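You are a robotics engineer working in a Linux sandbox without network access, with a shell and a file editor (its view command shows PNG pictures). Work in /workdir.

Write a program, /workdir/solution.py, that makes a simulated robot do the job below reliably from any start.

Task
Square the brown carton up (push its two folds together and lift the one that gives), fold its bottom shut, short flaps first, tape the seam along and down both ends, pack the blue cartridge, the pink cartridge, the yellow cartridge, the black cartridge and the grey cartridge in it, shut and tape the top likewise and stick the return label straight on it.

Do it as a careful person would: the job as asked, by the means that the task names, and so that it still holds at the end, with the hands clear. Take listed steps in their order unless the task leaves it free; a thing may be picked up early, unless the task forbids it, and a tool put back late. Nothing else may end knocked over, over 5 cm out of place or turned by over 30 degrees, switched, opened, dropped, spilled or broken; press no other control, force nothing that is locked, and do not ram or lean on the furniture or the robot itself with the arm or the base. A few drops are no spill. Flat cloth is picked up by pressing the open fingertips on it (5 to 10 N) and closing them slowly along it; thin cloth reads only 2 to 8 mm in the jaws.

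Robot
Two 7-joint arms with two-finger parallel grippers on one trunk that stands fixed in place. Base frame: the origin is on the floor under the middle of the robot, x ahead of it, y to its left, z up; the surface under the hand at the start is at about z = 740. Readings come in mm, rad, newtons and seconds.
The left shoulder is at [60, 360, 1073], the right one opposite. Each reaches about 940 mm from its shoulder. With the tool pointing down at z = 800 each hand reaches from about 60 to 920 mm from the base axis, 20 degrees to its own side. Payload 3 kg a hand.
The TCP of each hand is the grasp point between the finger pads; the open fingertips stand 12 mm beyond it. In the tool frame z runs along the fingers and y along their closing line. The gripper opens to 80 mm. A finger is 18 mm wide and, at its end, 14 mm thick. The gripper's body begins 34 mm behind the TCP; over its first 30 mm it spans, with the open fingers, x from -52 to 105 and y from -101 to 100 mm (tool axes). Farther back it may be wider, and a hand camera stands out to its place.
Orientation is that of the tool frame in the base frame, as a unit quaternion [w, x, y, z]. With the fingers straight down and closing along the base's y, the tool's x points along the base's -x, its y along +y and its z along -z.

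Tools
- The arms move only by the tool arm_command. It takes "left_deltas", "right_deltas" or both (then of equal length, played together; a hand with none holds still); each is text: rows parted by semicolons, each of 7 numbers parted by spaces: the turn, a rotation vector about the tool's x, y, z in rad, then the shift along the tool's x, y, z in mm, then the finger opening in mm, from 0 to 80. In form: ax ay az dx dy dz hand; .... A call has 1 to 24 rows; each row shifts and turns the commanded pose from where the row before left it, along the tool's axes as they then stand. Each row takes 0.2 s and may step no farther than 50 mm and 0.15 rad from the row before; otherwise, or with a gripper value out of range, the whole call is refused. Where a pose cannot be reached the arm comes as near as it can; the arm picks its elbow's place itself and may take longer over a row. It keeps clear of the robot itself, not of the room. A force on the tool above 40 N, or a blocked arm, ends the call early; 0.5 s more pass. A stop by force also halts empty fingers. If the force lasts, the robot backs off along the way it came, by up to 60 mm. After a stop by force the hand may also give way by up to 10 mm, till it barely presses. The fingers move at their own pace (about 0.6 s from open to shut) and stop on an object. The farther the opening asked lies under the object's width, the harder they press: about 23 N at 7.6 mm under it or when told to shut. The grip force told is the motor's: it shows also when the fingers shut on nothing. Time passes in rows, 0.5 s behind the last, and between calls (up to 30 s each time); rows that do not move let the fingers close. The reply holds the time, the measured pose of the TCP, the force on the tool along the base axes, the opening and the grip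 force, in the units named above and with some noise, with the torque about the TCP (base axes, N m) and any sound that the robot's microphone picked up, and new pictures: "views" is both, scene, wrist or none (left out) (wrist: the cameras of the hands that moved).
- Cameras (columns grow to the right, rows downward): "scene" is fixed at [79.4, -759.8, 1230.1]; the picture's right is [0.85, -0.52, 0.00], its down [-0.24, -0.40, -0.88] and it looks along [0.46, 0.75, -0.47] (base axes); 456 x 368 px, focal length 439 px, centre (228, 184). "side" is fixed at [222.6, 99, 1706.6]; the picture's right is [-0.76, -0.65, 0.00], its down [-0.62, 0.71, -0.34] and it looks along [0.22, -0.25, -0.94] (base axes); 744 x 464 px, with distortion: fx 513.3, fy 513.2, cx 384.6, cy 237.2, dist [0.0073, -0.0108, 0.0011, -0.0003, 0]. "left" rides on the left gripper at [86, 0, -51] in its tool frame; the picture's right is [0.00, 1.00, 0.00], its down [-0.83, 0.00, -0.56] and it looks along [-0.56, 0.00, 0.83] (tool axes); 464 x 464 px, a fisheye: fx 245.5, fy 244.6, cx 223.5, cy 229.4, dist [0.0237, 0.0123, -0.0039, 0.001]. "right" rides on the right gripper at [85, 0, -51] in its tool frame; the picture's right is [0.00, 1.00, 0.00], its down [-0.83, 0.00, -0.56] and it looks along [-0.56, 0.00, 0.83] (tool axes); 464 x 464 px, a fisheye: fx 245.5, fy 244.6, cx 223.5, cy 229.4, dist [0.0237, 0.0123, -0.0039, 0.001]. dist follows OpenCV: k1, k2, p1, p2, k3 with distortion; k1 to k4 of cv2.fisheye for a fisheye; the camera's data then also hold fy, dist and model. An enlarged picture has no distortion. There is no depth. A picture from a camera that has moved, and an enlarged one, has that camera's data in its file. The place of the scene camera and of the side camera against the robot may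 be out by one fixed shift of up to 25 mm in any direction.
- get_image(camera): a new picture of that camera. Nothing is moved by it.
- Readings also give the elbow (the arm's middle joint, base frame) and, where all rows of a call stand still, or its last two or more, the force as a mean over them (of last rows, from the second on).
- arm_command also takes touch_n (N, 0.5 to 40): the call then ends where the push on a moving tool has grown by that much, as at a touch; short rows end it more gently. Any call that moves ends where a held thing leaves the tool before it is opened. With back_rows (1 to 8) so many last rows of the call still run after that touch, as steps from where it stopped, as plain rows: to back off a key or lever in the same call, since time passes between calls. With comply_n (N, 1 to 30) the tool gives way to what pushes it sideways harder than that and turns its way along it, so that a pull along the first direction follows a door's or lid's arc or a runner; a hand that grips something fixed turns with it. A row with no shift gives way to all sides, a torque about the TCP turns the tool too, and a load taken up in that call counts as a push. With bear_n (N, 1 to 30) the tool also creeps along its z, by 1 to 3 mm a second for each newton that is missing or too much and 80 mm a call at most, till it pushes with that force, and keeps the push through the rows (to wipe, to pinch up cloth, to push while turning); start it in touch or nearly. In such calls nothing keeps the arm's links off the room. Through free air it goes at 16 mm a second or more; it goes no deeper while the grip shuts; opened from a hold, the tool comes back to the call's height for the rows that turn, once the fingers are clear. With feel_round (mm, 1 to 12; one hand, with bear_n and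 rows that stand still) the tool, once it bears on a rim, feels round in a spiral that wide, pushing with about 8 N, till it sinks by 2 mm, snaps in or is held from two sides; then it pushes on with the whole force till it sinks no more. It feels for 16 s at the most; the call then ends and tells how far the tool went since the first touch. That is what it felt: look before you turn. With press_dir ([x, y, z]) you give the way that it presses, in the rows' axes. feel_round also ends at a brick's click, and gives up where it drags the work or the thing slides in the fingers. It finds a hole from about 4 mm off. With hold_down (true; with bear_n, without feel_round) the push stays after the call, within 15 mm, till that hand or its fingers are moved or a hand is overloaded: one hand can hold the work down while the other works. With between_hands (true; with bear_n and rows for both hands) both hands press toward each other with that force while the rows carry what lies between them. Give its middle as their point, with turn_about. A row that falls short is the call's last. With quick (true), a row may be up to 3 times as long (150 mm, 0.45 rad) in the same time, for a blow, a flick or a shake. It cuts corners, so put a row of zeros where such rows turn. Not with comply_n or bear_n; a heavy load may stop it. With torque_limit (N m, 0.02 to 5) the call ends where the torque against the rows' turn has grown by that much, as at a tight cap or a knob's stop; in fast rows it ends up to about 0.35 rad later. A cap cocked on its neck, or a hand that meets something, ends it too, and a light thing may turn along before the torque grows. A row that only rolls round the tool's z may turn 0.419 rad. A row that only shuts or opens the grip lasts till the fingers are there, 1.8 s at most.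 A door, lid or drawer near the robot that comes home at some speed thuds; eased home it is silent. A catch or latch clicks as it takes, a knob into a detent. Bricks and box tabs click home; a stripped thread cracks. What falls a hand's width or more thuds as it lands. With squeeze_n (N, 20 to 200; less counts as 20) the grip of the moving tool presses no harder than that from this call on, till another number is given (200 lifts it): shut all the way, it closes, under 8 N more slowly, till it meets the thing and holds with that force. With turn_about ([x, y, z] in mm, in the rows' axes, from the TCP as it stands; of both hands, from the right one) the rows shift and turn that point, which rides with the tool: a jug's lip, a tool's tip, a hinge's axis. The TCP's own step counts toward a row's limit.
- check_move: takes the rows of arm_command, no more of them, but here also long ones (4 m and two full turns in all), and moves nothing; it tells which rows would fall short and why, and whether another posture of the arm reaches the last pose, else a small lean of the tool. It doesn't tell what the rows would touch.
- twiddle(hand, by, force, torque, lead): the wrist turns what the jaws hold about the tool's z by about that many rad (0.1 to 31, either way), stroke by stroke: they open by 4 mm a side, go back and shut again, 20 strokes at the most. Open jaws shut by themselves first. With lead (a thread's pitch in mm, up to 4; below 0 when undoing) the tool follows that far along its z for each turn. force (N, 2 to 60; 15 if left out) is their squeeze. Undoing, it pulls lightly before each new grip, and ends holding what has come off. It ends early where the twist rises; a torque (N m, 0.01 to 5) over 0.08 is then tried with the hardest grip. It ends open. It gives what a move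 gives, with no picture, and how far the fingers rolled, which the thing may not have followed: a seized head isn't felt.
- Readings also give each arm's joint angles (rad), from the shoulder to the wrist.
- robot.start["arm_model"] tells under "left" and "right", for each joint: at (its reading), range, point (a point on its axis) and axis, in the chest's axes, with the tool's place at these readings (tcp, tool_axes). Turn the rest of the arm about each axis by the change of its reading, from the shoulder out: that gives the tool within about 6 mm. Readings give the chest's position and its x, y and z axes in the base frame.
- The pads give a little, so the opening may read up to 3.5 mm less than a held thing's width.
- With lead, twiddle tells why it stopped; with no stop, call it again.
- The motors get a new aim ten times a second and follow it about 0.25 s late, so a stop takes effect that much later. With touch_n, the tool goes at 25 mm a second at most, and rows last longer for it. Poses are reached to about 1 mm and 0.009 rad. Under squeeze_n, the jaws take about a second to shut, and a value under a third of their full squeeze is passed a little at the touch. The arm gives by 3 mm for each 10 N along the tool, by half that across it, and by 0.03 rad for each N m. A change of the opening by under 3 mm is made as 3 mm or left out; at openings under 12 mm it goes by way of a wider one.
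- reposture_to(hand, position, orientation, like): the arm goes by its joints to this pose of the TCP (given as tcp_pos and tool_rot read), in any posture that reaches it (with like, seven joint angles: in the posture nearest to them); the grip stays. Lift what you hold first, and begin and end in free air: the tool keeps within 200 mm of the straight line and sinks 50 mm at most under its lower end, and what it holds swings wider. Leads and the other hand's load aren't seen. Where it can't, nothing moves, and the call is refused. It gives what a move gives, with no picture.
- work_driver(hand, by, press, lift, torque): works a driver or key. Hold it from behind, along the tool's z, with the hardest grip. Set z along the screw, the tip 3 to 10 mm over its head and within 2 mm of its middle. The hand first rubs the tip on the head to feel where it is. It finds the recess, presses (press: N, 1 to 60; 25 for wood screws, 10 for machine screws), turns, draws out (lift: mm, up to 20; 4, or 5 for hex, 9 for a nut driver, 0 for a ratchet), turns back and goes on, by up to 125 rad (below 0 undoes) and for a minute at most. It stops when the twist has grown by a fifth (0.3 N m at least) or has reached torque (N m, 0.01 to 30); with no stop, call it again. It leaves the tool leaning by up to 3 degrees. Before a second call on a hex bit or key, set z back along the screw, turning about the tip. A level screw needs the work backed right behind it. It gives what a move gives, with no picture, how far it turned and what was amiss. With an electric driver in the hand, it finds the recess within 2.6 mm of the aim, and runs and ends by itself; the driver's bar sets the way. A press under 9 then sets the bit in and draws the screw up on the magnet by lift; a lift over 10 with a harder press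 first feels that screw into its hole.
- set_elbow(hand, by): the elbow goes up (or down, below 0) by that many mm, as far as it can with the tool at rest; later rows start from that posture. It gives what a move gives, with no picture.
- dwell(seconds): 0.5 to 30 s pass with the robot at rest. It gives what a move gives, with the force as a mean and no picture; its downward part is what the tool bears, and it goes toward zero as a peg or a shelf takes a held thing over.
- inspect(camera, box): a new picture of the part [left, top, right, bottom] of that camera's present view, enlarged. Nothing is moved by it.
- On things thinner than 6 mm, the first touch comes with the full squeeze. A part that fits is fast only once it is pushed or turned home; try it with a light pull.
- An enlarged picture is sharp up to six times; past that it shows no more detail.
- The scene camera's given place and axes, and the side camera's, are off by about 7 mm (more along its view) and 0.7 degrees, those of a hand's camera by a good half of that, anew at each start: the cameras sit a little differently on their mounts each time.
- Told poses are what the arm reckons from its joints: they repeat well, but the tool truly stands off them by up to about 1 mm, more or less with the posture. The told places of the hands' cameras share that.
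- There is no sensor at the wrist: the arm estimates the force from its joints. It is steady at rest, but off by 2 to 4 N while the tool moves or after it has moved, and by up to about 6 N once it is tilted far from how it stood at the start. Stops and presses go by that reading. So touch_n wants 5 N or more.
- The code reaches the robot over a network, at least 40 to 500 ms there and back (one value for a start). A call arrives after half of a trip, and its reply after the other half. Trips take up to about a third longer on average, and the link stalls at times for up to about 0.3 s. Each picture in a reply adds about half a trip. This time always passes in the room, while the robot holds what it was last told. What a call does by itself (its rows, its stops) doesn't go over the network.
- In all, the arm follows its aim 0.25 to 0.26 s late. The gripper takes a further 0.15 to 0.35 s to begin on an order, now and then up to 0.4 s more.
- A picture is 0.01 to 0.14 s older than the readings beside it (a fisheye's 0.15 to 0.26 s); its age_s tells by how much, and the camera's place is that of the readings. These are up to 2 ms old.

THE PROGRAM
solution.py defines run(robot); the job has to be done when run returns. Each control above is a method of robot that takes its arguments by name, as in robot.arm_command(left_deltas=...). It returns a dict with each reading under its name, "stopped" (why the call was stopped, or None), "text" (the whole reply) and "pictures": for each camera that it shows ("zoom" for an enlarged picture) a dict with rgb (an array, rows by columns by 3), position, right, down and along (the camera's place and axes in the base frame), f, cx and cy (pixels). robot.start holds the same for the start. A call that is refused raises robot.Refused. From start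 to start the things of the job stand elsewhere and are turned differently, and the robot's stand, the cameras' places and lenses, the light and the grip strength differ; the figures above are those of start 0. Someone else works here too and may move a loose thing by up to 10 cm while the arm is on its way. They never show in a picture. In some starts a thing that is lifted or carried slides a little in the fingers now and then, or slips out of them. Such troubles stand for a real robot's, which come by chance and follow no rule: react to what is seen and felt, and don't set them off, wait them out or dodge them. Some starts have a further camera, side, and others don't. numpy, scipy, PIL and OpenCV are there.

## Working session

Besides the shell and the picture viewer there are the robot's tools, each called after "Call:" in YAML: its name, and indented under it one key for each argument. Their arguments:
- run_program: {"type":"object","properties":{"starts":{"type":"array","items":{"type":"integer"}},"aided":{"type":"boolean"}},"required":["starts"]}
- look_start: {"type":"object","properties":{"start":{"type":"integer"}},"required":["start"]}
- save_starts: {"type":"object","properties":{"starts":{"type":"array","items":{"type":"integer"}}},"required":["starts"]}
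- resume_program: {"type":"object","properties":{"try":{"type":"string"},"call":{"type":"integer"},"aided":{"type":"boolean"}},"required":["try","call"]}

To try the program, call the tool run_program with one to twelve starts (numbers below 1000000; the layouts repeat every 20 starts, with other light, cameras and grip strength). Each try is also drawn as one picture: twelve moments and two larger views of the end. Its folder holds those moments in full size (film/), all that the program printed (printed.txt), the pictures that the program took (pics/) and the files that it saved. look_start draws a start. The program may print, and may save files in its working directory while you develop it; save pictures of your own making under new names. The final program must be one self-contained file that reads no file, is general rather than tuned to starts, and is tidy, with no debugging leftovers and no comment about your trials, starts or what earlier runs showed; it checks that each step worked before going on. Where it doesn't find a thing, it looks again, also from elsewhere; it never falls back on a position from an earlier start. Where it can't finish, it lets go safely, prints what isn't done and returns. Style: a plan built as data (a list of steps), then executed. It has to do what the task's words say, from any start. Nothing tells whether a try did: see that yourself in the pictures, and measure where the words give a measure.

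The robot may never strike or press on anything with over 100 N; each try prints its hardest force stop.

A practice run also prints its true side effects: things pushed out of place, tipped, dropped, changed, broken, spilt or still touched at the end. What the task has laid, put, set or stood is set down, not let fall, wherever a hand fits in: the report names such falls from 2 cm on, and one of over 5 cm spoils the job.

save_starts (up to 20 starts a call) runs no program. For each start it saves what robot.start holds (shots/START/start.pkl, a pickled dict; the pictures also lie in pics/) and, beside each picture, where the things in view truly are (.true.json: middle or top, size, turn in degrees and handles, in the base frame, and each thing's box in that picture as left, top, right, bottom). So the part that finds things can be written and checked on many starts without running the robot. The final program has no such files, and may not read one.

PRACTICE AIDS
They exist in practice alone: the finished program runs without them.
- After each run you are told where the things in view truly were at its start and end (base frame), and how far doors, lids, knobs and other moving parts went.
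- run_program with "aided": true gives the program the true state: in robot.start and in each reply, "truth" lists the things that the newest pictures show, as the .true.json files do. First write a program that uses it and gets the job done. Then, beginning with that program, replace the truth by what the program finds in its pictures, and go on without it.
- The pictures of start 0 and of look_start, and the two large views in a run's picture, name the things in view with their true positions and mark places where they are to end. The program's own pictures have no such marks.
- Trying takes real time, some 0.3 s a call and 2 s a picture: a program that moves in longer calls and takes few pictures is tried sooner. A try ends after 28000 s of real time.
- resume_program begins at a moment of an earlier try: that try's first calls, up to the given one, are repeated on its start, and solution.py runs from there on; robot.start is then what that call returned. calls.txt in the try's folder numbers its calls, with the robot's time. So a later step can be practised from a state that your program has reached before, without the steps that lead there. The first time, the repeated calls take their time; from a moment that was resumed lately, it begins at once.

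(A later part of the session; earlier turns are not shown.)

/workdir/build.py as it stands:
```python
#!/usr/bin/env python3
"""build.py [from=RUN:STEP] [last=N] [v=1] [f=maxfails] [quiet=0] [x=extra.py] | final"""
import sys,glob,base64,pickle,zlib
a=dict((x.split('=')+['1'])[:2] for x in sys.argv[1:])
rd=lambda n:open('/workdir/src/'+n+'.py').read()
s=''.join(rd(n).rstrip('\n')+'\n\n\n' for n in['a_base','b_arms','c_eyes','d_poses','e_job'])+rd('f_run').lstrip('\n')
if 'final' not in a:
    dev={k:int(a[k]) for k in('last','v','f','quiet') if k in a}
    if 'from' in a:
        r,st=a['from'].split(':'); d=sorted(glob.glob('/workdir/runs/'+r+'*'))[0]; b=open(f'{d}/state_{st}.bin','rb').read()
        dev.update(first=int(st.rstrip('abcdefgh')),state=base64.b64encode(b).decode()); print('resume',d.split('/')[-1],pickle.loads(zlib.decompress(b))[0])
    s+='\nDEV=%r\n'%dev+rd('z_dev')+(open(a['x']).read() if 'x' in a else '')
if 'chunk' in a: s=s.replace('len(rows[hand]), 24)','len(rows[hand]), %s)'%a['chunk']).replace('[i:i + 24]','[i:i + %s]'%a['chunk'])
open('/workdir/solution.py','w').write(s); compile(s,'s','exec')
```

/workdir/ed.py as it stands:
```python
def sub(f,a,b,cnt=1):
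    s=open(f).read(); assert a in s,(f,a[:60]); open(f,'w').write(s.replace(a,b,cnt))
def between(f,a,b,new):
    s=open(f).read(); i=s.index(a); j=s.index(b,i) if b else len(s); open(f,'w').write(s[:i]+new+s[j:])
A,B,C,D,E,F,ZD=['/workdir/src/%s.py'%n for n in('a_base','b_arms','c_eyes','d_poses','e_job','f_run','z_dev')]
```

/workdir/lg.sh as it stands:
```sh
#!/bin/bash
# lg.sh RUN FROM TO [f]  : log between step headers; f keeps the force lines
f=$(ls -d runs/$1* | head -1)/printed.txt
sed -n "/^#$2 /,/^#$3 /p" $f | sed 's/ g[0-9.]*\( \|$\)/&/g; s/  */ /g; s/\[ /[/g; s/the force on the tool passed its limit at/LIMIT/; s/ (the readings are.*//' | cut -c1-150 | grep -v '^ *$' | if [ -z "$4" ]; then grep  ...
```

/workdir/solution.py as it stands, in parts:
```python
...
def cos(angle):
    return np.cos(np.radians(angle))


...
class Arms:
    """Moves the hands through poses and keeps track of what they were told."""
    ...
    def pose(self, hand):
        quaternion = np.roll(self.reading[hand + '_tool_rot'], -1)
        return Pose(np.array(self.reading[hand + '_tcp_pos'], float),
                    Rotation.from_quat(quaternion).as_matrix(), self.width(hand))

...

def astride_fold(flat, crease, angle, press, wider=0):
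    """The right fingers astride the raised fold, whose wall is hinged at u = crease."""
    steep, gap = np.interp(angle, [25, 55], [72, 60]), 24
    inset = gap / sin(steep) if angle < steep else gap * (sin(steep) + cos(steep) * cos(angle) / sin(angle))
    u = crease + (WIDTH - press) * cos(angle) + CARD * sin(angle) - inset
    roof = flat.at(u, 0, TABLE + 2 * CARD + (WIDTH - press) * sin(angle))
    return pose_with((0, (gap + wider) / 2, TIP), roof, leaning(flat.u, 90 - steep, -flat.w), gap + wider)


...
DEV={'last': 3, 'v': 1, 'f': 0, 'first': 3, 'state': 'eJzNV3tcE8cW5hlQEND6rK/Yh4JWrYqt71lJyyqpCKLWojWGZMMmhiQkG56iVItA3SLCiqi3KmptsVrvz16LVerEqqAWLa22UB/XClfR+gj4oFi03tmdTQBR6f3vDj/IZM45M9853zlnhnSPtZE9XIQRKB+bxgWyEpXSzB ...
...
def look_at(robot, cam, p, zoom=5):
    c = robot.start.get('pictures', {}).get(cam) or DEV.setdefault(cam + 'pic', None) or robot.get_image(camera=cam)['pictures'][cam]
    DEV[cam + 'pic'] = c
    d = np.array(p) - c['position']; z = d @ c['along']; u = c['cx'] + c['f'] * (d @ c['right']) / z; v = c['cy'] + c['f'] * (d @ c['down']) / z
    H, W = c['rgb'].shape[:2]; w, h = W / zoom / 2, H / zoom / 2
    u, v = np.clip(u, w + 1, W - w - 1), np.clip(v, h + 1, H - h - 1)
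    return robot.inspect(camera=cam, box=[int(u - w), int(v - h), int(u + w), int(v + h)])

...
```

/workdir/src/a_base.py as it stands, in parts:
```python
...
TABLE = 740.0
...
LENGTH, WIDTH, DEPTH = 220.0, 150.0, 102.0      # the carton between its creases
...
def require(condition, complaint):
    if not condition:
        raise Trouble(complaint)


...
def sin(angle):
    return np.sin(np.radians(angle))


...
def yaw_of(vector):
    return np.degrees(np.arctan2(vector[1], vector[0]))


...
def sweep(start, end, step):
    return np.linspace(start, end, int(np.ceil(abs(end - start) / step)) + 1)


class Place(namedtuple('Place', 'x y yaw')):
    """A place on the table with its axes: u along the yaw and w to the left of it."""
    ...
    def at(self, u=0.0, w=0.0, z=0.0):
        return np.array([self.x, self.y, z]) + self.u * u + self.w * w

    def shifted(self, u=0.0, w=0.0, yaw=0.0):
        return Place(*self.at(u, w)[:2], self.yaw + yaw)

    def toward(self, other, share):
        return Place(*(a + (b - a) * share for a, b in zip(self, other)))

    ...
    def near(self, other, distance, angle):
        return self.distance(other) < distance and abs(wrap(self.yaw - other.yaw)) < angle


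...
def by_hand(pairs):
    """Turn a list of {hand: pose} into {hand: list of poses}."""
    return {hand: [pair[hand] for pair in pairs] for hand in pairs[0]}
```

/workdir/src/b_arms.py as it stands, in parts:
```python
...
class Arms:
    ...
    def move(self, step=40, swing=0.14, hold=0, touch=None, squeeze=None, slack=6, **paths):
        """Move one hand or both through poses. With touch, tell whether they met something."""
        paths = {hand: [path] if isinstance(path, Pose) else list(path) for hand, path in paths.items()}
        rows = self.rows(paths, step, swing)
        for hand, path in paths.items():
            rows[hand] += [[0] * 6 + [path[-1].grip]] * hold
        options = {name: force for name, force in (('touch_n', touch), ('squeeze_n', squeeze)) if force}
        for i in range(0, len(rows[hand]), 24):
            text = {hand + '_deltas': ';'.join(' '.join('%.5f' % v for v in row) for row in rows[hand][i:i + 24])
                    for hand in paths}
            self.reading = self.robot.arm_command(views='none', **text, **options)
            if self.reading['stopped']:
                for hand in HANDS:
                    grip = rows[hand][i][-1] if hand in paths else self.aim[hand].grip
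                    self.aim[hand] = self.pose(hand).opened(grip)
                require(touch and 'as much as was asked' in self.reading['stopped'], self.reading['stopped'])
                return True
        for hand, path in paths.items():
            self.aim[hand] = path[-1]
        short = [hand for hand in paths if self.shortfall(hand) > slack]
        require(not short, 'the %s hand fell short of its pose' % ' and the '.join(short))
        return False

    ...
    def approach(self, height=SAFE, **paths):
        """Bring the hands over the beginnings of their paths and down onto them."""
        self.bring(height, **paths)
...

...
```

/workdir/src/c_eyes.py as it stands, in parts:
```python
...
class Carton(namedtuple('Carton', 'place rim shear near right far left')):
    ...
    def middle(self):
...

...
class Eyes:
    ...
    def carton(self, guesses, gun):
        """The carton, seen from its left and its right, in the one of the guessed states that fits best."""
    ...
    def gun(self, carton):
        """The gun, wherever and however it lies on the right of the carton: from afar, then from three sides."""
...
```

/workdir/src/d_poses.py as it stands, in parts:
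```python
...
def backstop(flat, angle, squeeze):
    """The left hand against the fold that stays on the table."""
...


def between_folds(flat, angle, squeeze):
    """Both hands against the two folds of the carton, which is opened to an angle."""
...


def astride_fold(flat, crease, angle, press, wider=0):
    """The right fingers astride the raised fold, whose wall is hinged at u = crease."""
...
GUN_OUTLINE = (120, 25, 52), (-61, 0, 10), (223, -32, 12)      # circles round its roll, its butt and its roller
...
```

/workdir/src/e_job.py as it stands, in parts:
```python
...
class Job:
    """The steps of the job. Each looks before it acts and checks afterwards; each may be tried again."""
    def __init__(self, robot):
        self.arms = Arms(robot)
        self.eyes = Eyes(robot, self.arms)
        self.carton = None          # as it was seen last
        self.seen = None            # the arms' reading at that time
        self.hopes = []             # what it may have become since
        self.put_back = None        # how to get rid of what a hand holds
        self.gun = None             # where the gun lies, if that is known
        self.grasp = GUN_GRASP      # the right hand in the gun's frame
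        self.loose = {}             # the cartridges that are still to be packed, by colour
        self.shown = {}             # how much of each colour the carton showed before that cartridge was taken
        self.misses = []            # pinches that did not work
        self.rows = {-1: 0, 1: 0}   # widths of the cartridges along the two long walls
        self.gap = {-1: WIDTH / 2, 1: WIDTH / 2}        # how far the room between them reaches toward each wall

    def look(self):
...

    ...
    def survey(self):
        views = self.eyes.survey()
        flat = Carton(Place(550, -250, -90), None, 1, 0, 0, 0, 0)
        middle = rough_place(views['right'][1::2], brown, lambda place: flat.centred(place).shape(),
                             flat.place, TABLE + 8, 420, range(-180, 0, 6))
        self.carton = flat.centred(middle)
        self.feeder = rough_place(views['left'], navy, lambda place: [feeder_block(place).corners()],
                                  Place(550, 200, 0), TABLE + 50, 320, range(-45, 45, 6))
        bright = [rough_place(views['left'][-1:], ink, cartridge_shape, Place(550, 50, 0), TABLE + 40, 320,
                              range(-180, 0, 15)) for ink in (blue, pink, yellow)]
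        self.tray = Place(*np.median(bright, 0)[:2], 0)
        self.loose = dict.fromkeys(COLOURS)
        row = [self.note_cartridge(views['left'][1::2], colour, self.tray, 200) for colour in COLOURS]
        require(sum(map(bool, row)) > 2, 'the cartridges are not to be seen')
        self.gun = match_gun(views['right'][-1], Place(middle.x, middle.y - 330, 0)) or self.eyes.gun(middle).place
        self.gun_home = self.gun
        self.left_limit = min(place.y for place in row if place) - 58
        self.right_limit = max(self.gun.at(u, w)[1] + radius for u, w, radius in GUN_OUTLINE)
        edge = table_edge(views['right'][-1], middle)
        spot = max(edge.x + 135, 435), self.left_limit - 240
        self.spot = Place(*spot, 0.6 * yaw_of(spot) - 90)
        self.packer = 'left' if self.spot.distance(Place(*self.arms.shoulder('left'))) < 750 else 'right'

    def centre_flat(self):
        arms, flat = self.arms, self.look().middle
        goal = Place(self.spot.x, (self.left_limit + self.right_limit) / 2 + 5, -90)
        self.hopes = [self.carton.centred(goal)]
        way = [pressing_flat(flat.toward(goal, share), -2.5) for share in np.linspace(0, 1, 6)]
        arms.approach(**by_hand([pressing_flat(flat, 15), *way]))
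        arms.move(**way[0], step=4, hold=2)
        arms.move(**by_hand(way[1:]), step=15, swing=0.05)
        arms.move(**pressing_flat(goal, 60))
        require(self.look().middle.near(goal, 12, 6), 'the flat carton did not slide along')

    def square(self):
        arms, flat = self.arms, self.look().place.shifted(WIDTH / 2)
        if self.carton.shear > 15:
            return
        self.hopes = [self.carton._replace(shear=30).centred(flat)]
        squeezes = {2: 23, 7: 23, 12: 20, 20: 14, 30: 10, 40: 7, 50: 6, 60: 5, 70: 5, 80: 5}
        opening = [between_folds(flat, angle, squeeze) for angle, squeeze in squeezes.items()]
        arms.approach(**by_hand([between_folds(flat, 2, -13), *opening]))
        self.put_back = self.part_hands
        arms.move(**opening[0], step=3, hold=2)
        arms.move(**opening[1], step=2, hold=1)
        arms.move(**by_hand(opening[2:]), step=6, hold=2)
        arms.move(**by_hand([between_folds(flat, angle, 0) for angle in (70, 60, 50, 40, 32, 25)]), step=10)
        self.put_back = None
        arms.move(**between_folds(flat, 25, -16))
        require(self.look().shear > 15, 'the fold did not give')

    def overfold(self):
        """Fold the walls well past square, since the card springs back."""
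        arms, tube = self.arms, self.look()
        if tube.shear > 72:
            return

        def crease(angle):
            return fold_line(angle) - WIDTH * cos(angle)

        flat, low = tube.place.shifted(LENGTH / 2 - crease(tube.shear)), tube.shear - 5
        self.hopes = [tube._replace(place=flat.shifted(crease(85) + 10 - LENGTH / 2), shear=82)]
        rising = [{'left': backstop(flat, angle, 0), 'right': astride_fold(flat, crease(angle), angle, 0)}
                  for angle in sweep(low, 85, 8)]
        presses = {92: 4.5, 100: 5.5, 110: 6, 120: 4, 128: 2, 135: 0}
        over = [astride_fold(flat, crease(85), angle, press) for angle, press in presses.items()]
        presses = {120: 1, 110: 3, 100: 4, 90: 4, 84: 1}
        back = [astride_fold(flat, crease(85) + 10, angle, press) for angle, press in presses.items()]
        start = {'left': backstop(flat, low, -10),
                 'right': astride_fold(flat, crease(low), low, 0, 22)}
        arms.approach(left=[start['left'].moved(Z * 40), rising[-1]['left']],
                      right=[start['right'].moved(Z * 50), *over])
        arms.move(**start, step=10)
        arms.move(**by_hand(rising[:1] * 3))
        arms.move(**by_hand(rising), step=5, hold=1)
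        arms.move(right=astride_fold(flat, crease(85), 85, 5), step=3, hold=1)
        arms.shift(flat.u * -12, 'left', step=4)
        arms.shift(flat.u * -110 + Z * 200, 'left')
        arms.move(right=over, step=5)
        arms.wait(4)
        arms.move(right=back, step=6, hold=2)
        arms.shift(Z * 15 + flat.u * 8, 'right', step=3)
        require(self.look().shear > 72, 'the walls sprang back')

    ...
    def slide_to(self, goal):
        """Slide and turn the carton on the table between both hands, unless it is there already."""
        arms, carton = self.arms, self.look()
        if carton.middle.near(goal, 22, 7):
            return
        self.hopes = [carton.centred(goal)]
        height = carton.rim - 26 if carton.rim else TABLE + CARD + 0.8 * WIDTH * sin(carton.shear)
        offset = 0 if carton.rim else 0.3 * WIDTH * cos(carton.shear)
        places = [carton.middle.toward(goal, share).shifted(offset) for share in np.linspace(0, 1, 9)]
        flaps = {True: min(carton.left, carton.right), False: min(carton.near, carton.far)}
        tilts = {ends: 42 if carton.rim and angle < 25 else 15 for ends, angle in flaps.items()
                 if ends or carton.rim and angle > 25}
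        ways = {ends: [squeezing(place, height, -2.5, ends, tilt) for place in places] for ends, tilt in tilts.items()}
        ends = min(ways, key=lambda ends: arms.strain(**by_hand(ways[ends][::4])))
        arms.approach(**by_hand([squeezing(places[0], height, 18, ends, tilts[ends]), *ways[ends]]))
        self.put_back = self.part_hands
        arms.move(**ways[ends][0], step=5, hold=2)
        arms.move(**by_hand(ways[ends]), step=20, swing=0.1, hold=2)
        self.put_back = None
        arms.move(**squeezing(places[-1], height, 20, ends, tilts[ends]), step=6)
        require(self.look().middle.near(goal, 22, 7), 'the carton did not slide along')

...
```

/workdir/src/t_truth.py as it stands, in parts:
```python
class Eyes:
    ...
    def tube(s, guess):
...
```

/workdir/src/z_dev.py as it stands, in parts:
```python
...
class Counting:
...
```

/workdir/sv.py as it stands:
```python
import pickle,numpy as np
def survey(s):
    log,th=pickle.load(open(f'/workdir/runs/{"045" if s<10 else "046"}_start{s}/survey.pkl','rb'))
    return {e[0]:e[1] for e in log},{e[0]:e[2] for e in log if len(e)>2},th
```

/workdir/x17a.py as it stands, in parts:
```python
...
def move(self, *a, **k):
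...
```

```bash
cd /workdir; python3 - <<'EOF'
from ed import *
sub(E,"""        spot = max(edge.x + 135, 435), self.left_limit - 240
""","""        spot = max(edge.x + 135, 435), self.left_limit - 240
""")
sub(E,"""        self.right_limit = max(self.gun.at(u, w)[1] + radius for u, w, radius in GUN_OUTLINE)
""","""        right_limit = max(self.gun.at(u, w)[1] + radius for u, w, radius in GUN_OUTLINE)
""")
sub(E,"""        self.spot = Place(*spot, 0.6 * yaw_of(spot) - 90)
""","""        self.spot = Place(*spot, 0.6 * yaw_of(spot) - 90)
        self.flat_spot = Place(self.spot.x, (self.left_limit + right_limit) / 2 + 5, -90)
""")
sub(E,"""        arms, flat = self.arms, self.look().middle
        goal = Place(self.spot.x, (self.left_limit + self.right_limit) / 2 + 5, -90)
""","""        arms, flat, goal = self.arms, self.look().middle, self.flat_spot
""")
sub(E,"""        arms.approach(**by_hand([between_folds(flat, 2, -13), *opening]))
        self.put_back = self.part_hands
""","""
        def ease_off():
            \"\"\"Follow the card as it springs back, so that the raised fold stays where it is.\"\"\"
            rise = arms.aim['right'].p[2] - TABLE
            angles = [angle for angle in (70, 60, 50, 40, 32, 25) if WIDTH * sin(angle) < rise] or [2]
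            arms.move(**by_hand([between_folds(flat, angle, 0) for angle in angles]), step=10)
            arms.move(**between_folds(flat, angles[-1], -16))

        arms.approach(**by_hand([between_folds(flat, 2, -13), *opening]))
        self.put_back = ease_off
""")
sub(E,"""        arms.move(**by_hand([between_folds(flat, angle, 0) for angle in (70, 60, 50, 40, 32, 25)]), step=10)
        self.put_back = None
        arms.move(**between_folds(flat, 25, -16))
""","""        self.put_back = None
        ease_off()
""")
sub(E,"""        flat, low = tube.place.shifted(LENGTH / 2 - crease(tube.shear)), tube.shear - 5
        self.hopes = [tube._replace(place=flat.shifted(crease(85) + 10 - LENGTH / 2), shear=82)]
        rising = [{'left': backstop(flat, angle, 0), 'right': astride_fold(flat, crease(angle), angle, 0)}
                  for angle in sweep(low, 85, 8)]
        presses = {92: 4.5, 100: 5.5, 110: 6, 120: 4, 128: 2, 135: 0}
""","""        here, low = tube.place.shifted(LENGTH / 2 - crease(tube.shear)), tube.shear - 5
        flat = here.shifted(min(0, (self.flat_spot.at() - here.at()) @ here.u))      # clear of the gun
        self.hopes = [tube._replace(place=flat.shifted(crease(85) + 10 - LENGTH / 2), shear=82)]
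        places = {angle: here.toward(flat, (angle - low) / (85 - low)) for angle in sweep(low, 85, 8)}
        rising = [{'left': backstop(place, angle, 0), 'right': astride_fold(place, crease(angle), angle, 0)}
                  for angle, place in places.items()]
        presses = {92: 6, 100: 6, 110: 5.5, 120: 4, 128: 2, 135: 0}
""")
sub(E,"""        start = {'left': backstop(flat, low, -10),
                 'right': astride_fold(flat, crease(low), low, 0, 22)}
""","""        start = {'left': backstop(here, low, -10), 'right': astride_fold(here, crease(low), low, 0, 22)}
""")
sub(E,"astride_fold(flat, crease(85), 85, 5), step=3","astride_fold(flat, crease(85), 85, 6), step=3")
sub(E,"""        if carton.middle.near(goal, 22, 7):
            return
""","""        slack = 22 if carton.rim else 35        # lying, it gives between the hands and lags behind
        if carton.middle.near(goal, slack, 7):
            return
""")
sub(E,"require(self.look().middle.near(goal, 22, 7), 'the carton did not slide along')","require(self.look().middle.near(goal, slack, 7), 'the carton did not slide along')")
EOF
grep -n "right_limit" src/*.py mock.py
cat > x17c.py <<'EOF'

_cmd = Counting.__getattr__
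def _get(s, name):
    g = _cmd(s, name)
    if name != 'arm_command': return g
    def h(**k):
        st = DEV.get('step'); key = 'hit' + str(st)
        n = len(k.get('right_deltas', '').split(';'))
        z = JOB.arms.aim['right'].p[2]
        if st == 'square' and not DEV.get(key) and n < 24 and n > 9 and JOB.arms.reading['right_tcp_pos'][2] > 860 and z < 800:
            DEV[key] = 1; k = {a: ';'.join(v.split(';')[:7]) if a.endswith('deltas') else v for a, v in k.items()}
            r = g(**k); r['stopped'] = 'fake stop'; return r
        if st == 'overfold' and not DEV.get(key) and n == 24 and 'left_deltas' not in k and z < 910:
            DEV[key] = 1; k = {a: ';'.join(v.split(';')[:10]) if a.endswith('deltas') else v for a, v in k.items()}
            r = g(**k); r['stopped'] = 'fake stop'; return r
        return g(**k)
    return h
Counting.__getattr__ = _get
_init = Job.__init__
def _i(s, r):
    global JOB
    _init(s, r); JOB = s
Job.__init__ = _i
EOF
./build.py last=4 v=1 f=8 x=x17c.py
```

```text
src/e_job.py:83:        right_limit = max(self.gun.at(u, w)[1] + radius for u, w, radius in GUN_OUTLINE)
src/e_job.py:87:        self.flat_spot = Place(self.spot.x, (self.left_limit + right_limit) / 2 + 5, -90)
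mock.py:111:    print(n,'edge %d spot %d %d gap %d t%d'%(r.edge.x,*job.spot[:2],job.left_limit-job.right_limit,r.t),out,'\n    '+' | '.join(k.split(':')[0]+' '+' '.join('%s=%d'%x for x in v.items()) for k,v in ((k,{a:b for a,b in v.items() if not(a.endswith('_gap') and b<3 or a=='gun-left' and b>=15 or a=='tablel' and b>=7 or a=='box-edge' and b>-5)}) for k,v in r.notes.items()) if v),flush=True)
```

Call:
run_program:
  starts: [61,65,38,10]
  aided: true

```text
start 61: the program ran to its end; ended at 304 s after 123 calls; force stops 0; side effects: none; picture: runs/112_start61/film.png
truly, at the start (base frame, mm): brown carton middle [486.0, -236.0, 742.0], turned -95.0 degrees; blue cartridge middle [367.0, -19.0, 764.0], turned -90.0 degrees; brown carton inside top [442.0, -232.0, 818.0], turned -95.0 degrees; pink cartridge middle [422.0, -22.0, 764.0], turned -95.0 degrees; yellow cartridge middle [478.0, -24.0, 764.0], turned -91.0 degrees; black cartridge middle [535.0, -26.0, 764.0], turned -89.0 degrees; grey cartridge middle [590.0, -29.0, 764.0], turned -94.0 degrees; return label middle [462.0, 137.0, 815.0], turned -78.0 degrees; brown carton left wall middle [490.0, -201.0, 748.0], turned to 2.0 degrees (shut 90.0, open 0.0); brown carton left bottom flap middle [405.0, -194.0, 748.0], turned to 0.0 degrees (shut 90.0, open 0.0); brown carton front bottom flap middle [398.0, -228.0, 742.0], turned to 0.0 degrees (shut 90.0, open 0.0); brown carton left top flap middle [574.0, -209.0, 748.0], turned to 0.0 degrees (shut 90.0, open 0.0); brown carton front top flap middle [575.0, -245.0, 742.0], turned to 0.0 degrees (shut 90.0, open 0.0); brown carton back wall middle [472.0, -386.0, 751.0], turned to 178.0 degrees (shut 90.0, open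 0.0); brown carton back bottom flap middle [384.0, -377.0, 751.0], turned to 0.0 degrees (shut 90.0, open 0.0); label feeder middle [495.0, 144.0, 777.0], turned -78.0 degrees
truly, at the end (base frame, mm): brown carton middle [358.0, -244.0, 866.0], turned -90.0 degrees; blue cartridge middle [367.0, -19.0, 764.0], turned -90.0 degrees; brown carton inside top [435.0, -244.0, 911.0], turned -90.0 degrees; pink cartridge middle [422.0, -22.0, 764.0], turned -95.0 degrees; yellow cartridge middle [478.0, -24.0, 764.0], turned -91.0 degrees; black cartridge middle [535.0, -26.0, 764.0], turned -89.0 degrees; grey cartridge middle [590.0, -29.0, 764.0], turned -94.0 degrees; return label middle [462.0, 137.0, 815.0], turned -78.0 degrees; brown carton left bottom flap middle [435.0, -135.0, 951.0], turned to 0.0 degrees (shut 90.0, open 0.0); brown carton right bottom flap middle [435.0, -358.0, 951.0], turned to 0.0 degrees (shut 90.0, open 0.0); brown carton back bottom flap middle [511.0, -249.0, 955.0], turned to 0.2 degrees (shut 90.0, open 0.0); brown carton front bottom flap middle [358.0, -244.0, 955.0], turned to 0.1 degrees (shut 90.0, open 0.0); brown carton left wall middle [435.0, -135.0, 866.0], turned to 88.0 degrees (shut 90.0, open 0.0); brown carton right wall middle [435.0, -358.0, 866.0], turned to 88.0 degrees (shut 90.0, open 0.0); brown carton back wall middle [511.0, -249.0, 866.0], turned to 92.0 degrees (shut 90.0, open 0.0); brown carton left top flap middle [435.0, -135.0, 782.0], turned to 0.0 degrees (shut 90.0, open 0.0)
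truly, parts that move: brown carton left wall turns from 90 (shut) to 0 (open) degrees: 2 at the start, 2 to 135 on the way, 88 at the end; brown carton left bottom flap turns from 90 (shut) to 0 (open) degrees: 0 at the start, 0 to 0 on the way, 0 at the end; brown carton front bottom flap turns from 90 (shut) to 0 (open) degrees: 0 at the start, 0 to 0.1 on the way, 0.1 at the end; brown carton left top flap turns from 90 (shut) to 0 (open) degrees: 0 at the start, 0 to 0 on the way, 0 at the end; brown carton front top flap turns from 90 (shut) to 0 (open) degrees: 0 at the start, 0 to 0.2 on the way, 0.2 at the end; brown carton back wall turns from 90 (shut) to 0 (open) degrees: 178 at the start, 45 to 178 on the way, 92 at the end; brown carton back bottom flap turns from 90 (shut) to 0 (open) degrees: 0 at the start, -2.1 to 0.2 on the way, 0.2 at the end; brown carton back top flap turns from 90 (shut) to 0 (open) degrees: 0 at the start, 0 to 0.1 on the way, 0.1 at the end
 871] F[-2 12  2] g60.2 r [ 436 -557  873] F[  2 -10  -1] g59.8  
   100 l [ 437 -101  870] F[ 0 10  0] g59.8 r [ 436 -350  873] F[ 2 -9  2] g59.8  
    107 carton 0.72 (434 -249 -90) s91 
   109 l [ 276 -182 1069] F[2 5 0] g80.1 RP 
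   110 l [ 276 -182  895] F[1 5 0] g39.9  
   111 l [ 319 -197  895] F[1 4 1] g39.9  
   112 l [ 318 -197  896] F[1 4 2] g3.1/39  
    123 carton 0.76 (434 -246 -90) s88 L0 1 S-1 -0 err -0.2 -0.0 -0.0 | wall 88 0 0 0 0
                                                                                                                                                                                                                                                                                                                                                                                                                                                                                                                                                                                                                                                                                                                                                                                                                                                                                                                                                                                                                                                                                                                                                                                                                                                                                                                                                                                                                                                                                                                                                                                                                                                                                                                                                                                                                                                                                                                                                                                                                                                                                
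END t302 [(2, 'fake stop'), (3, 'fake stop')]

start 65: the program ran to its end; ended at 306 s after 124 calls; force stops 0; side effects: none; picture: runs/112_start65/film.png
truly, at the start (base frame, mm): brown carton middle [534.0, -313.0, 742.0], turned -93.0 degrees; blue cartridge middle [394.0, -69.0, 764.0], turned -87.0 degrees; brown carton inside top [489.0, -310.0, 818.0], turned -93.0 degrees; pink cartridge middle [450.0, -68.0, 764.0], turned -92.0 degrees; yellow cartridge middle [506.0, -68.0, 764.0], turned -88.0 degrees; black cartridge middle [562.0, -67.0, 764.0], turned -86.0 degrees; grey cartridge middle [618.0, -66.0, 764.0], turned -91.0 degrees; return label middle [452.0, 94.0, 815.0], turned -101.0 degrees; brown carton back wall middle [525.0, -462.0, 751.0], turned to 178.0 degrees (shut 90.0, open 0.0); brown carton back top flap middle [614.0, -468.0, 751.0], turned to 0.0 degrees (shut 90.0, open 0.0); label feeder middle [485.0, 87.0, 777.0], turned -101.0 degrees; brown carton back bottom flap middle [436.0, -457.0, 751.0], turned to 0.0 degrees (shut 90.0, open 0.0); brown carton front top flap middle [622.0, -318.0, 742.0], turned to 0.0 degrees (shut 90.0, open 0.0); brown carton left wall middle [536.0, -278.0, 748.0], turned to 2.0 degrees (shut 90.0, open 0.0); brown carton front bottom flap middle [445.0, -308.0, 742.0], turned to 0.0 degrees (shut 90.0, open 0.0); brown carton left top flap middle [621.0, -283.0, 748.0], turned to 0.0 degrees (shut 90.0, open 0.0)
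truly, at the end (base frame, mm): brown carton middle [359.0, -283.0, 866.0], turned -90.0 degrees; blue cartridge middle [394.0, -69.0, 764.0], turned -87.0 degrees; brown carton inside top [435.0, -282.0, 911.0], turned -90.0 degrees; pink cartridge middle [450.0, -68.0, 764.0], turned -92.0 degrees; yellow cartridge middle [506.0, -68.0, 764.0], turned -88.0 degrees; black cartridge middle [562.0, -67.0, 764.0], turned -86.0 degrees; grey cartridge middle [618.0, -66.0, 764.0], turned -91.0 degrees; return label middle [452.0, 94.0, 815.0], turned -101.0 degrees; brown carton left bottom flap middle [435.0, -173.0, 951.0], turned to 0.0 degrees (shut 90.0, open 0.0); brown carton right bottom flap middle [436.0, -396.0, 951.0], turned to -0.0 degrees (shut 90.0, open 0.0); brown carton back bottom flap middle [512.0, -286.0, 955.0], turned to 0.0 degrees (shut 90.0, open 0.0); brown carton front bottom flap middle [359.0, -283.0, 955.0], turned to 0.2 degrees (shut 90.0, open 0.0); brown carton left wall middle [435.0, -173.0, 866.0], turned to 88.4 degrees (shut 90.0, open 0.0); brown carton right wall middle [436.0, -396.0, 866.0], turned to 88.4 degrees (shut 90.0, open 0.0); brown carton back wall middle [512.0, -286.0, 866.0], turned to 91.6 degrees (shut 90.0, open 0.0); brown carton left top flap middle [435.0, -173.0, 782.0], turned to 0.0 degrees (shut 90.0, open 0.0)
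truly, parts that move: brown carton back wall turns from 90 (shut) to 0 (open) degrees: 178 at the start, 45 to 178 on the way, 91.6 at the end; brown carton back top flap turns from 90 (shut) to 0 (open) degrees: 0 at the start, -0.1 to 0 on the way, -0.1 at the end; brown carton back bottom flap turns from 90 (shut) to 0 (open) degrees: 0 at the start, -2 to 0 on the way, 0 at the end; brown carton front top flap turns from 90 (shut) to 0 (open) degrees: 0 at the start, 0 to 0.1 on the way, 0.1 at the end; brown carton left wall turns from 90 (shut) to 0 (open) degrees: 2 at the start, 2 to 102.2 on the way, 88.4 at the end; brown carton front bottom flap turns from 90 (shut) to 0 (open) degrees: 0 at the start, 0 to 0.2 on the way, 0.2 at the end; brown carton left top flap turns from 90 (shut) to 0 (open) degrees: 0 at the start, 0 to 0 on the way, 0 at the end; brown carton left bottom flap turns from 90 (shut) to 0 (open) degrees: 0 at the start, 0 to 0 on the way, 0 at the end
.8 0.3 | wall 88 
#4 stand_up @95 t243
   99 l [ 435 -346  871] F[-3 10  0] g60.0 r [ 439 -596  873] F[  0 -12  -1] g59.7  
   100 l [ 436 -143  871] F[-2  9  0] g60.0 r [ 435 -393  872] F[  1 -11   0] g59.7  
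    107 carton 0.71 (435 -289 -90) s91 err 0.1 -1.2 0.3 | wall 91 
   refused 108 reposture_to left [ 276. -222. 1070.] it found no way there; nothing moved
    123 carton 0.68 (435 -285 -90) s88 L1 1 S-0 1 err 0.3 -0.6 0.3 | wall 88 0 0 0 -0
                                                                                                                                                                                                                                                                                                                                                                                                                                                                                                                                                                                                                                                                                                                                                                                                                                                                                                                                                                                                                                                                                                                                                                                                                                                                                                                                                                                                                                                                                                                                                                                                                                                                                                                                                                                                                                                                                                                                                                                                                                                                                
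END t304 [(2, 'fake stop'), (3, 'fake stop')]

start 38: the program ran to its end; ended at 261 s after 126 calls; force stops 2, the hardest at 40 N; side effects: none; picture: runs/112_start38/film.png
truly, at the start (base frame, mm): brown carton middle [514.0, -165.0, 742.0], turned -112.0 degrees; blue cartridge middle [570.0, 42.0, 764.0], turned 90.0 degrees; brown carton inside top [473.0, -149.0, 818.0], turned -112.0 degrees; pink cartridge middle [514.0, 44.0, 764.0], turned 85.0 degrees; yellow cartridge middle [458.0, 46.0, 764.0], turned 89.0 degrees; black cartridge middle [402.0, 48.0, 764.0], turned 91.0 degrees; grey cartridge middle [346.0, 51.0, 764.0], turned 86.0 degrees; return label middle [513.0, 210.0, 815.0], turned -74.0 degrees; label feeder middle [545.0, 219.0, 777.0], turned -74.0 degrees; brown carton back top flap middle [542.0, -337.0, 751.0], turned to 0.0 degrees (shut 90.0, open 0.0); brown carton front top flap middle [597.0, -197.0, 742.0], turned to 0.0 degrees (shut 90.0, open 0.0); brown carton left top flap middle [606.0, -163.0, 748.0], turned to 0.0 degrees (shut 90.0, open 0.0); carton leaflet middle [842.0, -234.0, 873.0], turned -103.0 degrees; brown carton back wall middle [459.0, -304.0, 751.0], turned to 178.0 degrees (shut 90.0, open 0.0); brown carton left wall middle [527.0, -132.0, 748.0], turned to 2.0 degrees (shut 90.0, open 0.0); brown carton back bottom flap middle [377.0, -272.0, 751.0], turned to 0.0 degrees (shut 90.0, open 0.0)
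truly, at the end (base frame, mm): brown carton middle [364.0, -228.0, 866.0], turned -108.0 degrees; blue cartridge middle [570.0, 42.0, 764.0], turned 90.0 degrees; brown carton inside top [437.0, -252.0, 911.0], turned -108.0 degrees; pink cartridge middle [514.0, 44.0, 764.0], turned 85.0 degrees; yellow cartridge middle [458.0, 46.0, 764.0], turned 89.0 degrees; black cartridge middle [402.0, 48.0, 764.0], turned 91.0 degrees; grey cartridge middle [346.0, 51.0, 764.0], turned 86.0 degrees; return label middle [513.0, 210.0, 815.0], turned -74.0 degrees; brown carton left bottom flap middle [471.0, -150.0, 951.0], turned to 0.0 degrees (shut 90.0, open 0.0); brown carton right bottom flap middle [400.0, -362.0, 951.0], turned to 0.0 degrees (shut 90.0, open 0.0); brown carton front bottom flap middle [364.0, -228.0, 955.0], turned to 0.1 degrees (shut 90.0, open 0.0); brown carton back bottom flap middle [507.0, -284.0, 955.0], turned to 0.1 degrees (shut 90.0, open 0.0); brown carton left wall middle [471.0, -150.0, 866.0], turned to 87.0 degrees (shut 90.0, open 0.0); brown carton right wall middle [400.0, -362.0, 866.0], turned to 87.0 degrees (shut 90.0, open 0.0); brown carton back wall middle [507.0, -284.0, 866.0], turned to 93.0 degrees (shut 90.0, open 0.0); brown carton left top flap middle [471.0, -150.0, 782.0], turned to 0.0 degrees (shut 90.0, open 0.0)
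truly, parts that move: brown carton back top flap turns from 90 (shut) to 0 (open) degrees: 0 at the start, 0 to 0.2 on the way, 0.2 at the end; brown carton front top flap turns from 90 (shut) to 0 (open) degrees: 0 at the start, 0 to 0.2 on the way, 0.2 at the end; brown carton left top flap turns from 90 (shut) to 0 (open) degrees: 0 at the start, 0 to 0 on the way, 0 at the end; brown carton back wall turns from 90 (shut) to 0 (open) degrees: 178 at the start, 45 to 178 on the way, 93 at the end; brown carton left wall turns from 90 (shut) to 0 (open) degrees: 2 at the start, 2 to 96.9 on the way, 87 at the end; brown carton back bottom flap turns from 90 (shut) to 0 (open) degrees: 0 at the start, -2.1 to 0.1 on the way, 0.1 at the end; brown carton left bottom flap turns from 90 (shut) to 0 (open) degrees: 0 at the start, 0 to 0 on the way, 0 at the end; brown carton front bottom flap turns from 90 (shut) to 0 (open) degrees: 0 at the start, 0 to 0.1 on the way, 0.1 at the end
   91 r [ 433 -450  902] F[0 0 6] g24.2  
    98 carton 0.73 (434 -326 -91) s88 err -0.1 -1.0 0.0 | wall 88 
#4 stand_up @98 t211
   102 l [ 438 -206  871] F[ 2 12  1] g60.0 r [ 432 -456  873] F[ -1 -12   0] g60.1  
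   103 l [436 -86 870] F[ 2 11 -1] g60.0 r [ 435 -336  873] F[ -1 -12   0] g60.1  
    110 carton 0.72 (435 -224 -90) s90 err 0.4 -1.7 -0.2 | wall 90 
    126 carton 0.79 (435 -256 -109) s87 L0 0 S0 0 err 0.5 -0.1 -0.6 | wall 87 0 0 0 0
                                                                                                                                                                                                                                                                                                                                                                                                                                                                                                                                                                                                                                                                                                                                                                                                                                                                                                                                                                                                                                                                                                                                                                                                                                                                                                                                                                                                                                                                                                                                                                                                                                                                                                                                                                                                                                                                                                                                                                                                                                                                                
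END t260 [(2, 'fake stop'), (3, 'fake stop')]

start 10: the program ran to its end; ended at 285 s after 123 calls; force stops 0; side effects: none; picture: runs/112_start10/film.png
truly, at the start (base frame, mm): brown carton middle [413.0, -208.0, 742.0], turned -76.0 degrees; blue cartridge middle [320.0, 30.0, 764.0], turned -93.0 degrees; brown carton inside top [369.0, -218.0, 818.0], turned -76.0 degrees; pink cartridge middle [375.0, 26.0, 764.0], turned -98.0 degrees; yellow cartridge middle [431.0, 21.0, 764.0], turned -94.0 degrees; black cartridge middle [487.0, 17.0, 764.0], turned -92.0 degrees; grey cartridge middle [543.0, 12.0, 764.0], turned -97.0 degrees; return label middle [404.0, 202.0, 815.0], turned -100.0 degrees; brown carton back top flap middle [535.0, -332.0, 751.0], turned to 0.0 degrees (shut 90.0, open 0.0); brown carton front top flap middle [499.0, -186.0, 742.0], turned to 0.0 degrees (shut 90.0, open 0.0); carton leaflet middle [794.0, -246.0, 873.0], turned -89.0 degrees; brown carton left top flap middle [487.0, -153.0, 748.0], turned to 0.0 degrees (shut 90.0, open 0.0); brown carton right top flap middle [539.0, -367.0, 744.0], turned to -0.0 degrees (shut 90.0, open 0.0); brown carton back wall middle [448.0, -353.0, 751.0], turned to 178.0 degrees (shut 90.0, open 0.0); label feeder middle [436.0, 197.0, 777.0], turned -100.0 degrees; brown carton left wall middle [404.0, -174.0, 748.0], turned to 2.0 degrees (shut 90.0, open 0.0)
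truly, at the end (base frame, mm): brown carton middle [365.0, -252.0, 866.0], turned -110.0 degrees; blue cartridge middle [320.0, 30.0, 764.0], turned -93.0 degrees; brown carton inside top [438.0, -278.0, 911.0], turned -110.0 degrees; pink cartridge middle [375.0, 26.0, 764.0], turned -98.0 degrees; yellow cartridge middle [431.0, 21.0, 764.0], turned -94.0 degrees; black cartridge middle [487.0, 17.0, 764.0], turned -92.0 degrees; grey cartridge middle [543.0, 12.0, 764.0], turned -97.0 degrees; return label middle [404.0, 202.0, 815.0], turned -100.0 degrees; brown carton left bottom flap middle [474.0, -176.0, 951.0], turned to 0.0 degrees (shut 90.0, open 0.0); brown carton right bottom flap middle [399.0, -386.0, 951.0], turned to 0.0 degrees (shut 90.0, open 0.0); brown carton front bottom flap middle [365.0, -252.0, 955.0], turned to 0.1 degrees (shut 90.0, open 0.0); brown carton back bottom flap middle [508.0, -310.0, 955.0], turned to 0.1 degrees (shut 90.0, open 0.0); brown carton left wall middle [474.0, -176.0, 866.0], turned to 87.3 degrees (shut 90.0, open 0.0); brown carton right wall middle [399.0, -386.0, 866.0], turned to 87.3 degrees (shut 90.0, open 0.0); brown carton back wall middle [508.0, -310.0, 866.0], turned to 92.7 degrees (shut 90.0, open 0.0); brown carton left top flap middle [474.0, -176.0, 782.0], turned to 0.0 degrees (shut 90.0, open 0.0)
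truly, parts that move: brown carton back top flap turns from 90 (shut) to 0 (open) degrees: 0 at the start, 0 to 0.1 on the way, 0.1 at the end; brown carton front top flap turns from 90 (shut) to 0 (open) degrees: 0 at the start, 0 to 0.2 on the way, 0.2 at the end; brown carton left top flap turns from 90 (shut) to 0 (open) degrees: 0 at the start, 0 to 0 on the way, 0 at the end; brown carton right top flap turns from 90 (shut) to 0 (open) degrees: -0 at the start, -0 to -0 on the way, 0 at the end; brown carton back wall turns from 90 (shut) to 0 (open) degrees: 178 at the start, 45 to 178 on the way, 92.7 at the end; brown carton left wall turns from 90 (shut) to 0 (open) degrees: 2 at the start, 2 to 135 on the way, 87.3 at the end; brown carton right wall turns from 90 (shut) to 0 (open) degrees: 2 at the start, 2 to 135 on the way, 87.3 at the end; brown carton right bottom flap turns from 90 (shut) to 0 (open) degrees: -0 at the start, -0 to -0 on the way, 0 at the end
-2  4] g23.7  
   87 r [ 439 -497  902] F[1 1 4] g24.0  
   88 r [ 439 -497  902] F[1 1 4] g24.0  
    95 carton 0.74 (436 -375 -89) s88 
#4 stand_up @95 t227
   99 l [ 435 -254  871] F[-1 12 -1] g60.2 r [ 439 -504  873] F[  0 -11  -2] g60.2  
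   100 l [436 -87 870] F[-1 10 -2] g60.2 r [ 435 -337  873] F[  0 -11   0] g60.2  
    107 carton 0.71 (435 -225 -90) s91 
    123 carton 0.78 (437 -281 -110) s87 L1 0 S0 -0 err -0.4 0.3 0.5 | wall 87 0 0 0 0
                                                                                                                                                                                                                                                                                                                                                                                                                                                                                                                                                                                                                                                                                                                                                                                                                                                                                                                                                                                                                                                                                                                                                                                                                                                                                                                                                                                                                                                                                                                                                                                                                                                                                                                                                                                                                                                                                                                                                                                                                                                                                
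END t283 [(2, 'fake stop'), (3, 'fake stop')]
```

```bash
cd /workdir; ./lg.sh 112_start38 2 4 f; ./lg.sh 112_start61 2 4 f
```

```text
#2 square @38 t86
 42 l [438 -39 754] F[-1 30 9] g50.0 r [436 -426 756] F[-1 -32 0] g50.0 
 43 l [438 -39 754] F[0 31 9] g50.0 r [436 -425 769] F[-1 -29 1] g50.0 
 45 l [436 -156 760] F[0 2 2] g50.0 r [436 -446 890] F[-1 -1 1] g50.0 stopped in row 7 (left hand): LIMIT 40 N
FAILED 45 [('square', 1474), ('move', 305)]
Could not push the folds together and open the carton: fake stop
#2 square @50 t116
 55 carton 0.75 (434 -173 -90) s24 err 0.4 0.2 -0.1 | wall 24 
#3 overfold @55 t121
 60 l [435 -48 754] F[1 4 1] g50.0 r [434 -413 804] F[0 -3 2] g24.2 
 61 l [435 -129 757] F[0 14 -1] g50.0 r [435 -435 888] F[-1 -8 11] g24.2 
 62 l [435 -186 758] F[1 14 0] g50.0 r [435 -440 908] F[-2 -5 18] g23.5 
 63 r [435 -441 907] F[-6 -7 32] g22.9 
 66 r [436 -423 908] F[0 0 1] g24.0 stopped in row 6 (right hand): LIMIT 40 N
FAILED 66 [('overfold', 1507), ('move', 305)]
Could not square the carton: fake stop
#2 square @71 t155
 76 carton 0.74 (435 -244 -91) s33 err 0.5 -0.6 -0.7 | wall 33 
#3 overfold @76 t162
 81 l [437 -117 754] F[0 3 1] g50.0 r [433 -472 826] F[-1 -5 1] g25.4/6 
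 82 l [436 -190 760] F[0 5 -1] g50.0 r [433 -438 902] F[0 -4 4] g25.0/4 
 83 l [437 -190 760] F[0 4 -1] g50.0 r [433 -437 902] F[0 -4 4] g25.0/4 
 84 r [433 -438 901] F[-4 -5 19] g25.1/5 
 88 r [434 -330 858] F[-1 -1 4] g24.0 
 90 r [433 -450 902] F[0 0 6] g24.2 
 91 r [433 -450 902] F[0 0 6] g24.2 
 98 carton 0.73 (434 -326 -91) s88 err -0.1 -1.0 0.0 | wall 88 
#4 stand_up @98 t211
#2 square @38 t98
 42 l [439 -144 754] F[-2 31 10] g50.0 r [437 -530 756] F[0 -28 1] g50.0 
 43 l [440 -144 754] F[-1 33 11] g50.0 r [436 -529 770] F[0 -26 2] g50.0 
 44 l [438 -230 757] F[-1 5 0] g50.0 r [437 -548 878] F[0 -3 3] g50.0 
 45 l [437 -270 760] F[-2 4 1] g50.0 r [437 -549 894] F[0 -2 -1] g50.0 
FAILED 45 [('square', 1474), ('move', 305)]
Could not push the folds together and open the carton: fake stop
#2 square @50 t134
 55 carton 0.75 (437 -277 -90) s26 
#3 overfold @55 t142
 61 l [438 -237 758] F[-2 6 -1] g50.0 r [436 -536 884] F[2 -4 2] g24.5 
 62 l [437 -294 759] F[0 4 -2] g50.0 r [436 -541 902] F[2 -2 2] g24.8 
 63 r [437 -542 901] F[0 -3 16] g24.8 
 66 r [437 -497 897] F[0 1 21] g26.2/8 
FAILED 66 [('overfold', 1507), ('move', 305)]
Could not square the carton: fake stop
#2 square @69 t180
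 74 carton 0.74 (437 -347 -90) s43 
#3 overfold @74 t189
 79 l [438 -214 756] F[-2 4 2] g50.0 r [435 -554 847] F[2 0 1] g25.2/7 
 80 l [437 -294 760] F[1 4 -2] g50.0 r [436 -541 902] F[4 -2 2] g24.1 
 81 r [436 -542 901] F[1 -2 14] g24.1 
 87 r [436 -554 902] F[4 1 4] g23.8 
 88 r [436 -554 902] F[4 1 4] g23.8 
 95 carton 0.74 (436 -426 -91) s87 
#4 stand_up @95 t243
```

```bash
cd /workdir; python3 - <<'EOF'
from ed import *
sub(E,"""        rising = [{'left': backstop(place, angle, 0), 'right': astride_fold(place, crease(angle), angle, 0)}
                  for angle, place in places.items()]
""","""        rising = [{'left': backstop(place, angle, 5 * cos(angle)), 'right': astride_fold(place, crease(angle), angle)}
                  for angle, place in places.items()]
""")
sub(D,"def astride_fold(flat, crease, angle, press, wider=0):","def astride_fold(flat, crease, angle, press=0, wider=0):")
sub(E,"astride_fold(here, crease(low), low, 0, 22)","astride_fold(here, crease(low), low, wider=22)")
EOF
cat > x17b.py <<'EOF'

_move = Arms.move
def move(self, *a, **k):
    global ARMS
    ARMS = self
    if DEV.get('step') == 'square' and k.get('step') == 6 and k.get('hold') == 2:
        DEV['cuts'] = [0, 24, 28, 29, 30, 31, 32]
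    else: DEV['cuts'] = None
    return _move(self, *a, **k)
Arms.move = move
def cuts(n):
    c = DEV.get('cuts') or list(range(0, n, 24))
    c = [i for i in c if i < n] + [n]
    for a, b in zip(c, c[1:]):
        DEV['v'] = 3 if DEV.get('cuts') else 1
        yield a, b
        if DEV.get('cuts') and b in (28, 30): look_at(ARMS.robot, 'scene', ARMS.pose('left').p + [0, 0, 30], 3)
EOF
./build.py from=112_start38:2 last=3 v=1 f=0 x=x17b.py; sed -i "s/for i in range(0, len(rows\[hand\]), 24)/for i, j in cuts(len(rows[hand]))/; s/\[i:i + 24\]/[i:j]/" solution.py; ls runs/112_start38/pics | head -5; cat runs/112_start38/pics/000_scene.json | head -c 600
```

```text
resume 112_start38 38
000_left.json
000_left.png
000_right.json
000_right.png
000_scene.json
{"position": [265.1, 674.1, 1261.0], "right": [-0.9833, -0.1822, 0.0], "down": [-0.0836, 0.4514, -0.8884], "along": [0.1618, -0.8735, -0.4591], "f": 420.7, "cx": 228.0, "cy": 184.0, "age_s": 0.12}
```

Call:
resume_program:
  try: "112_start38"
  call: 38
  aided: true

```text
start 38: the program ran to its end; ended at 173 s after 52 calls; force stops 0; side effects: none; picture: runs/113_start38/film.png
truly, at the start (base frame, mm): brown carton middle [514.0, -165.0, 742.0], turned -112.0 degrees; blue cartridge middle [570.0, 42.0, 764.0], turned 90.0 degrees; brown carton inside top [473.0, -149.0, 818.0], turned -112.0 degrees; pink cartridge middle [514.0, 44.0, 764.0], turned 85.0 degrees; yellow cartridge middle [458.0, 46.0, 764.0], turned 89.0 degrees; black cartridge middle [402.0, 48.0, 764.0], turned 91.0 degrees; grey cartridge middle [346.0, 51.0, 764.0], turned 86.0 degrees; return label middle [513.0, 210.0, 815.0], turned -74.0 degrees; label feeder middle [545.0, 219.0, 777.0], turned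 -74.0 degrees; brown carton back top flap middle [542.0, -337.0, 751.0], turned to 0.0 degrees (shut 90.0, open 0.0); brown carton front top flap middle [597.0, -197.0, 742.0], turned to 0.0 degrees (shut 90.0, open 0.0); brown carton left top flap middle [606.0, -163.0, 748.0], turned to 0.0 degrees (shut 90.0, open 0.0); carton leaflet middle [842.0, -234.0, 873.0], turned -103.0 degrees; brown carton back wall middle [459.0, -304.0, 751.0], turned to 178.0 degrees (shut 90.0, open 0.0); brown carton left wall middle [527.0, -132.0, 748.0], turned to 2.0 degrees (shut 90.0, open 0.0); brown carton back bottom flap middle [377.0, -272.0, 751.0], turned to 0.0 degrees (shut 90.0, open 0.0)
truly, at the end (base frame, mm): brown carton middle [438.0, -323.0, 742.0], turned -90.0 degrees; blue cartridge middle [570.0, 42.0, 764.0], turned 90.0 degrees; brown carton inside top [393.0, -323.0, 818.0], turned -90.0 degrees; pink cartridge middle [514.0, 44.0, 764.0], turned 85.0 degrees; yellow cartridge middle [458.0, 46.0, 764.0], turned 89.0 degrees; black cartridge middle [402.0, 48.0, 764.0], turned 91.0 degrees; grey cartridge middle [346.0, 51.0, 764.0], turned 86.0 degrees; return label middle [513.0, 210.0, 815.0], turned -74.0 degrees; brown carton back wall middle [438.0, -329.0, 895.0], turned to 92.6 degrees (shut 90.0, open 0.0); brown carton back top flap middle [526.0, -329.0, 895.0], turned to 0.0 degrees (shut 90.0, open 0.0); brown carton back bottom flap middle [349.0, -329.0, 895.0], turned to 0.1 degrees (shut 90.0, open 0.0); brown carton left wall middle [437.0, -214.0, 819.0], turned to 87.5 degrees (shut 90.0, open 0.0); brown carton right wall middle [438.0, -438.0, 819.0], turned to 87.5 degrees (shut 90.0, open 0.0); brown carton left top flap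 middle [522.0, -214.0, 819.0], turned to 0.0 degrees (shut 90.0, open 0.0); brown carton right bottom flap middle [353.0, -438.0, 818.0], turned to 0.0 degrees (shut 90.0, open 0.0); brown carton left bottom flap middle [353.0, -214.0, 819.0], turned to 0.0 degrees (shut 90.0, open 0.0)
truly, parts that move: brown carton back top flap turns from 90 (shut) to 0 (open) degrees: 0 at the start, 0 to 0 on the way, 0 at the end; brown carton front top flap turns from 90 (shut) to 0 (open) degrees: 0 at the start, 0 to 0.1 on the way, 0.1 at the end; brown carton left top flap turns from 90 (shut) to 0 (open) degrees: 0 at the start, 0 to 0 on the way, 0 at the end; brown carton back wall turns from 90 (shut) to 0 (open) degrees: 178 at the start, 45 to 178 on the way, 92.6 at the end; brown carton left wall turns from 90 (shut) to 0 (open) degrees: 2 at the start, 2 to 88.1 on the way, 87.5 at the end; brown carton back bottom flap turns from 90 (shut) to 0 (open) degrees: 0 at the start, 0 to 0.1 on the way, 0.1 at the end; brown carton left bottom flap turns from 90 (shut) to 0 (open) degrees: 0 at the start, 0 to 0 on the way, 0 at the end; brown carton front bottom flap turns from 90 (shut) to 0 (open) degrees: 0 at the start, 0 to 0.1 on the way, 0.1 at the end
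 1.3 -0.2 -0.3 | wall 30 
#3 overfold @68 t121
   73 l [438 -52 754] F[1 9 2] g50.0 r [ 436 -411  819] F[ 0 -7  4] g24.6  
   74 l [ 438 -149  758] F[ 1  3 -1] g50.0 r [ 436 -432  892] F[-2 -3  4] g25.4/6  
   75 l [ 437 -189  759] F[ 0  5 -2] g50.0 r [ 436 -436  902] F[ 0 -4  2] g25.1/4  
   76 r [ 436 -437  901] F[-2 -4 18] g25.2/5  
   82 r [ 436 -448  901] F[0 0 5] g24.2  
   83 r [ 436 -448  901] F[0 0 5] g24.2  
    90 carton 0.72 (436 -324 -90) s87 err 0.7 -2.0 -0.4 | wall 88 
                                                                                                                                                                                                                                                                                                                                                                                                                                                                                                                                                                                                                                                                                                                                                                                                                                                                                                                                                                                                                                                                                                                                                                                                                                                                                                                                                                                                                                                                                                                                                                                                                                                                                                                                                                                                                                                                                                                                                                                       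                                                                                         
END t172
```

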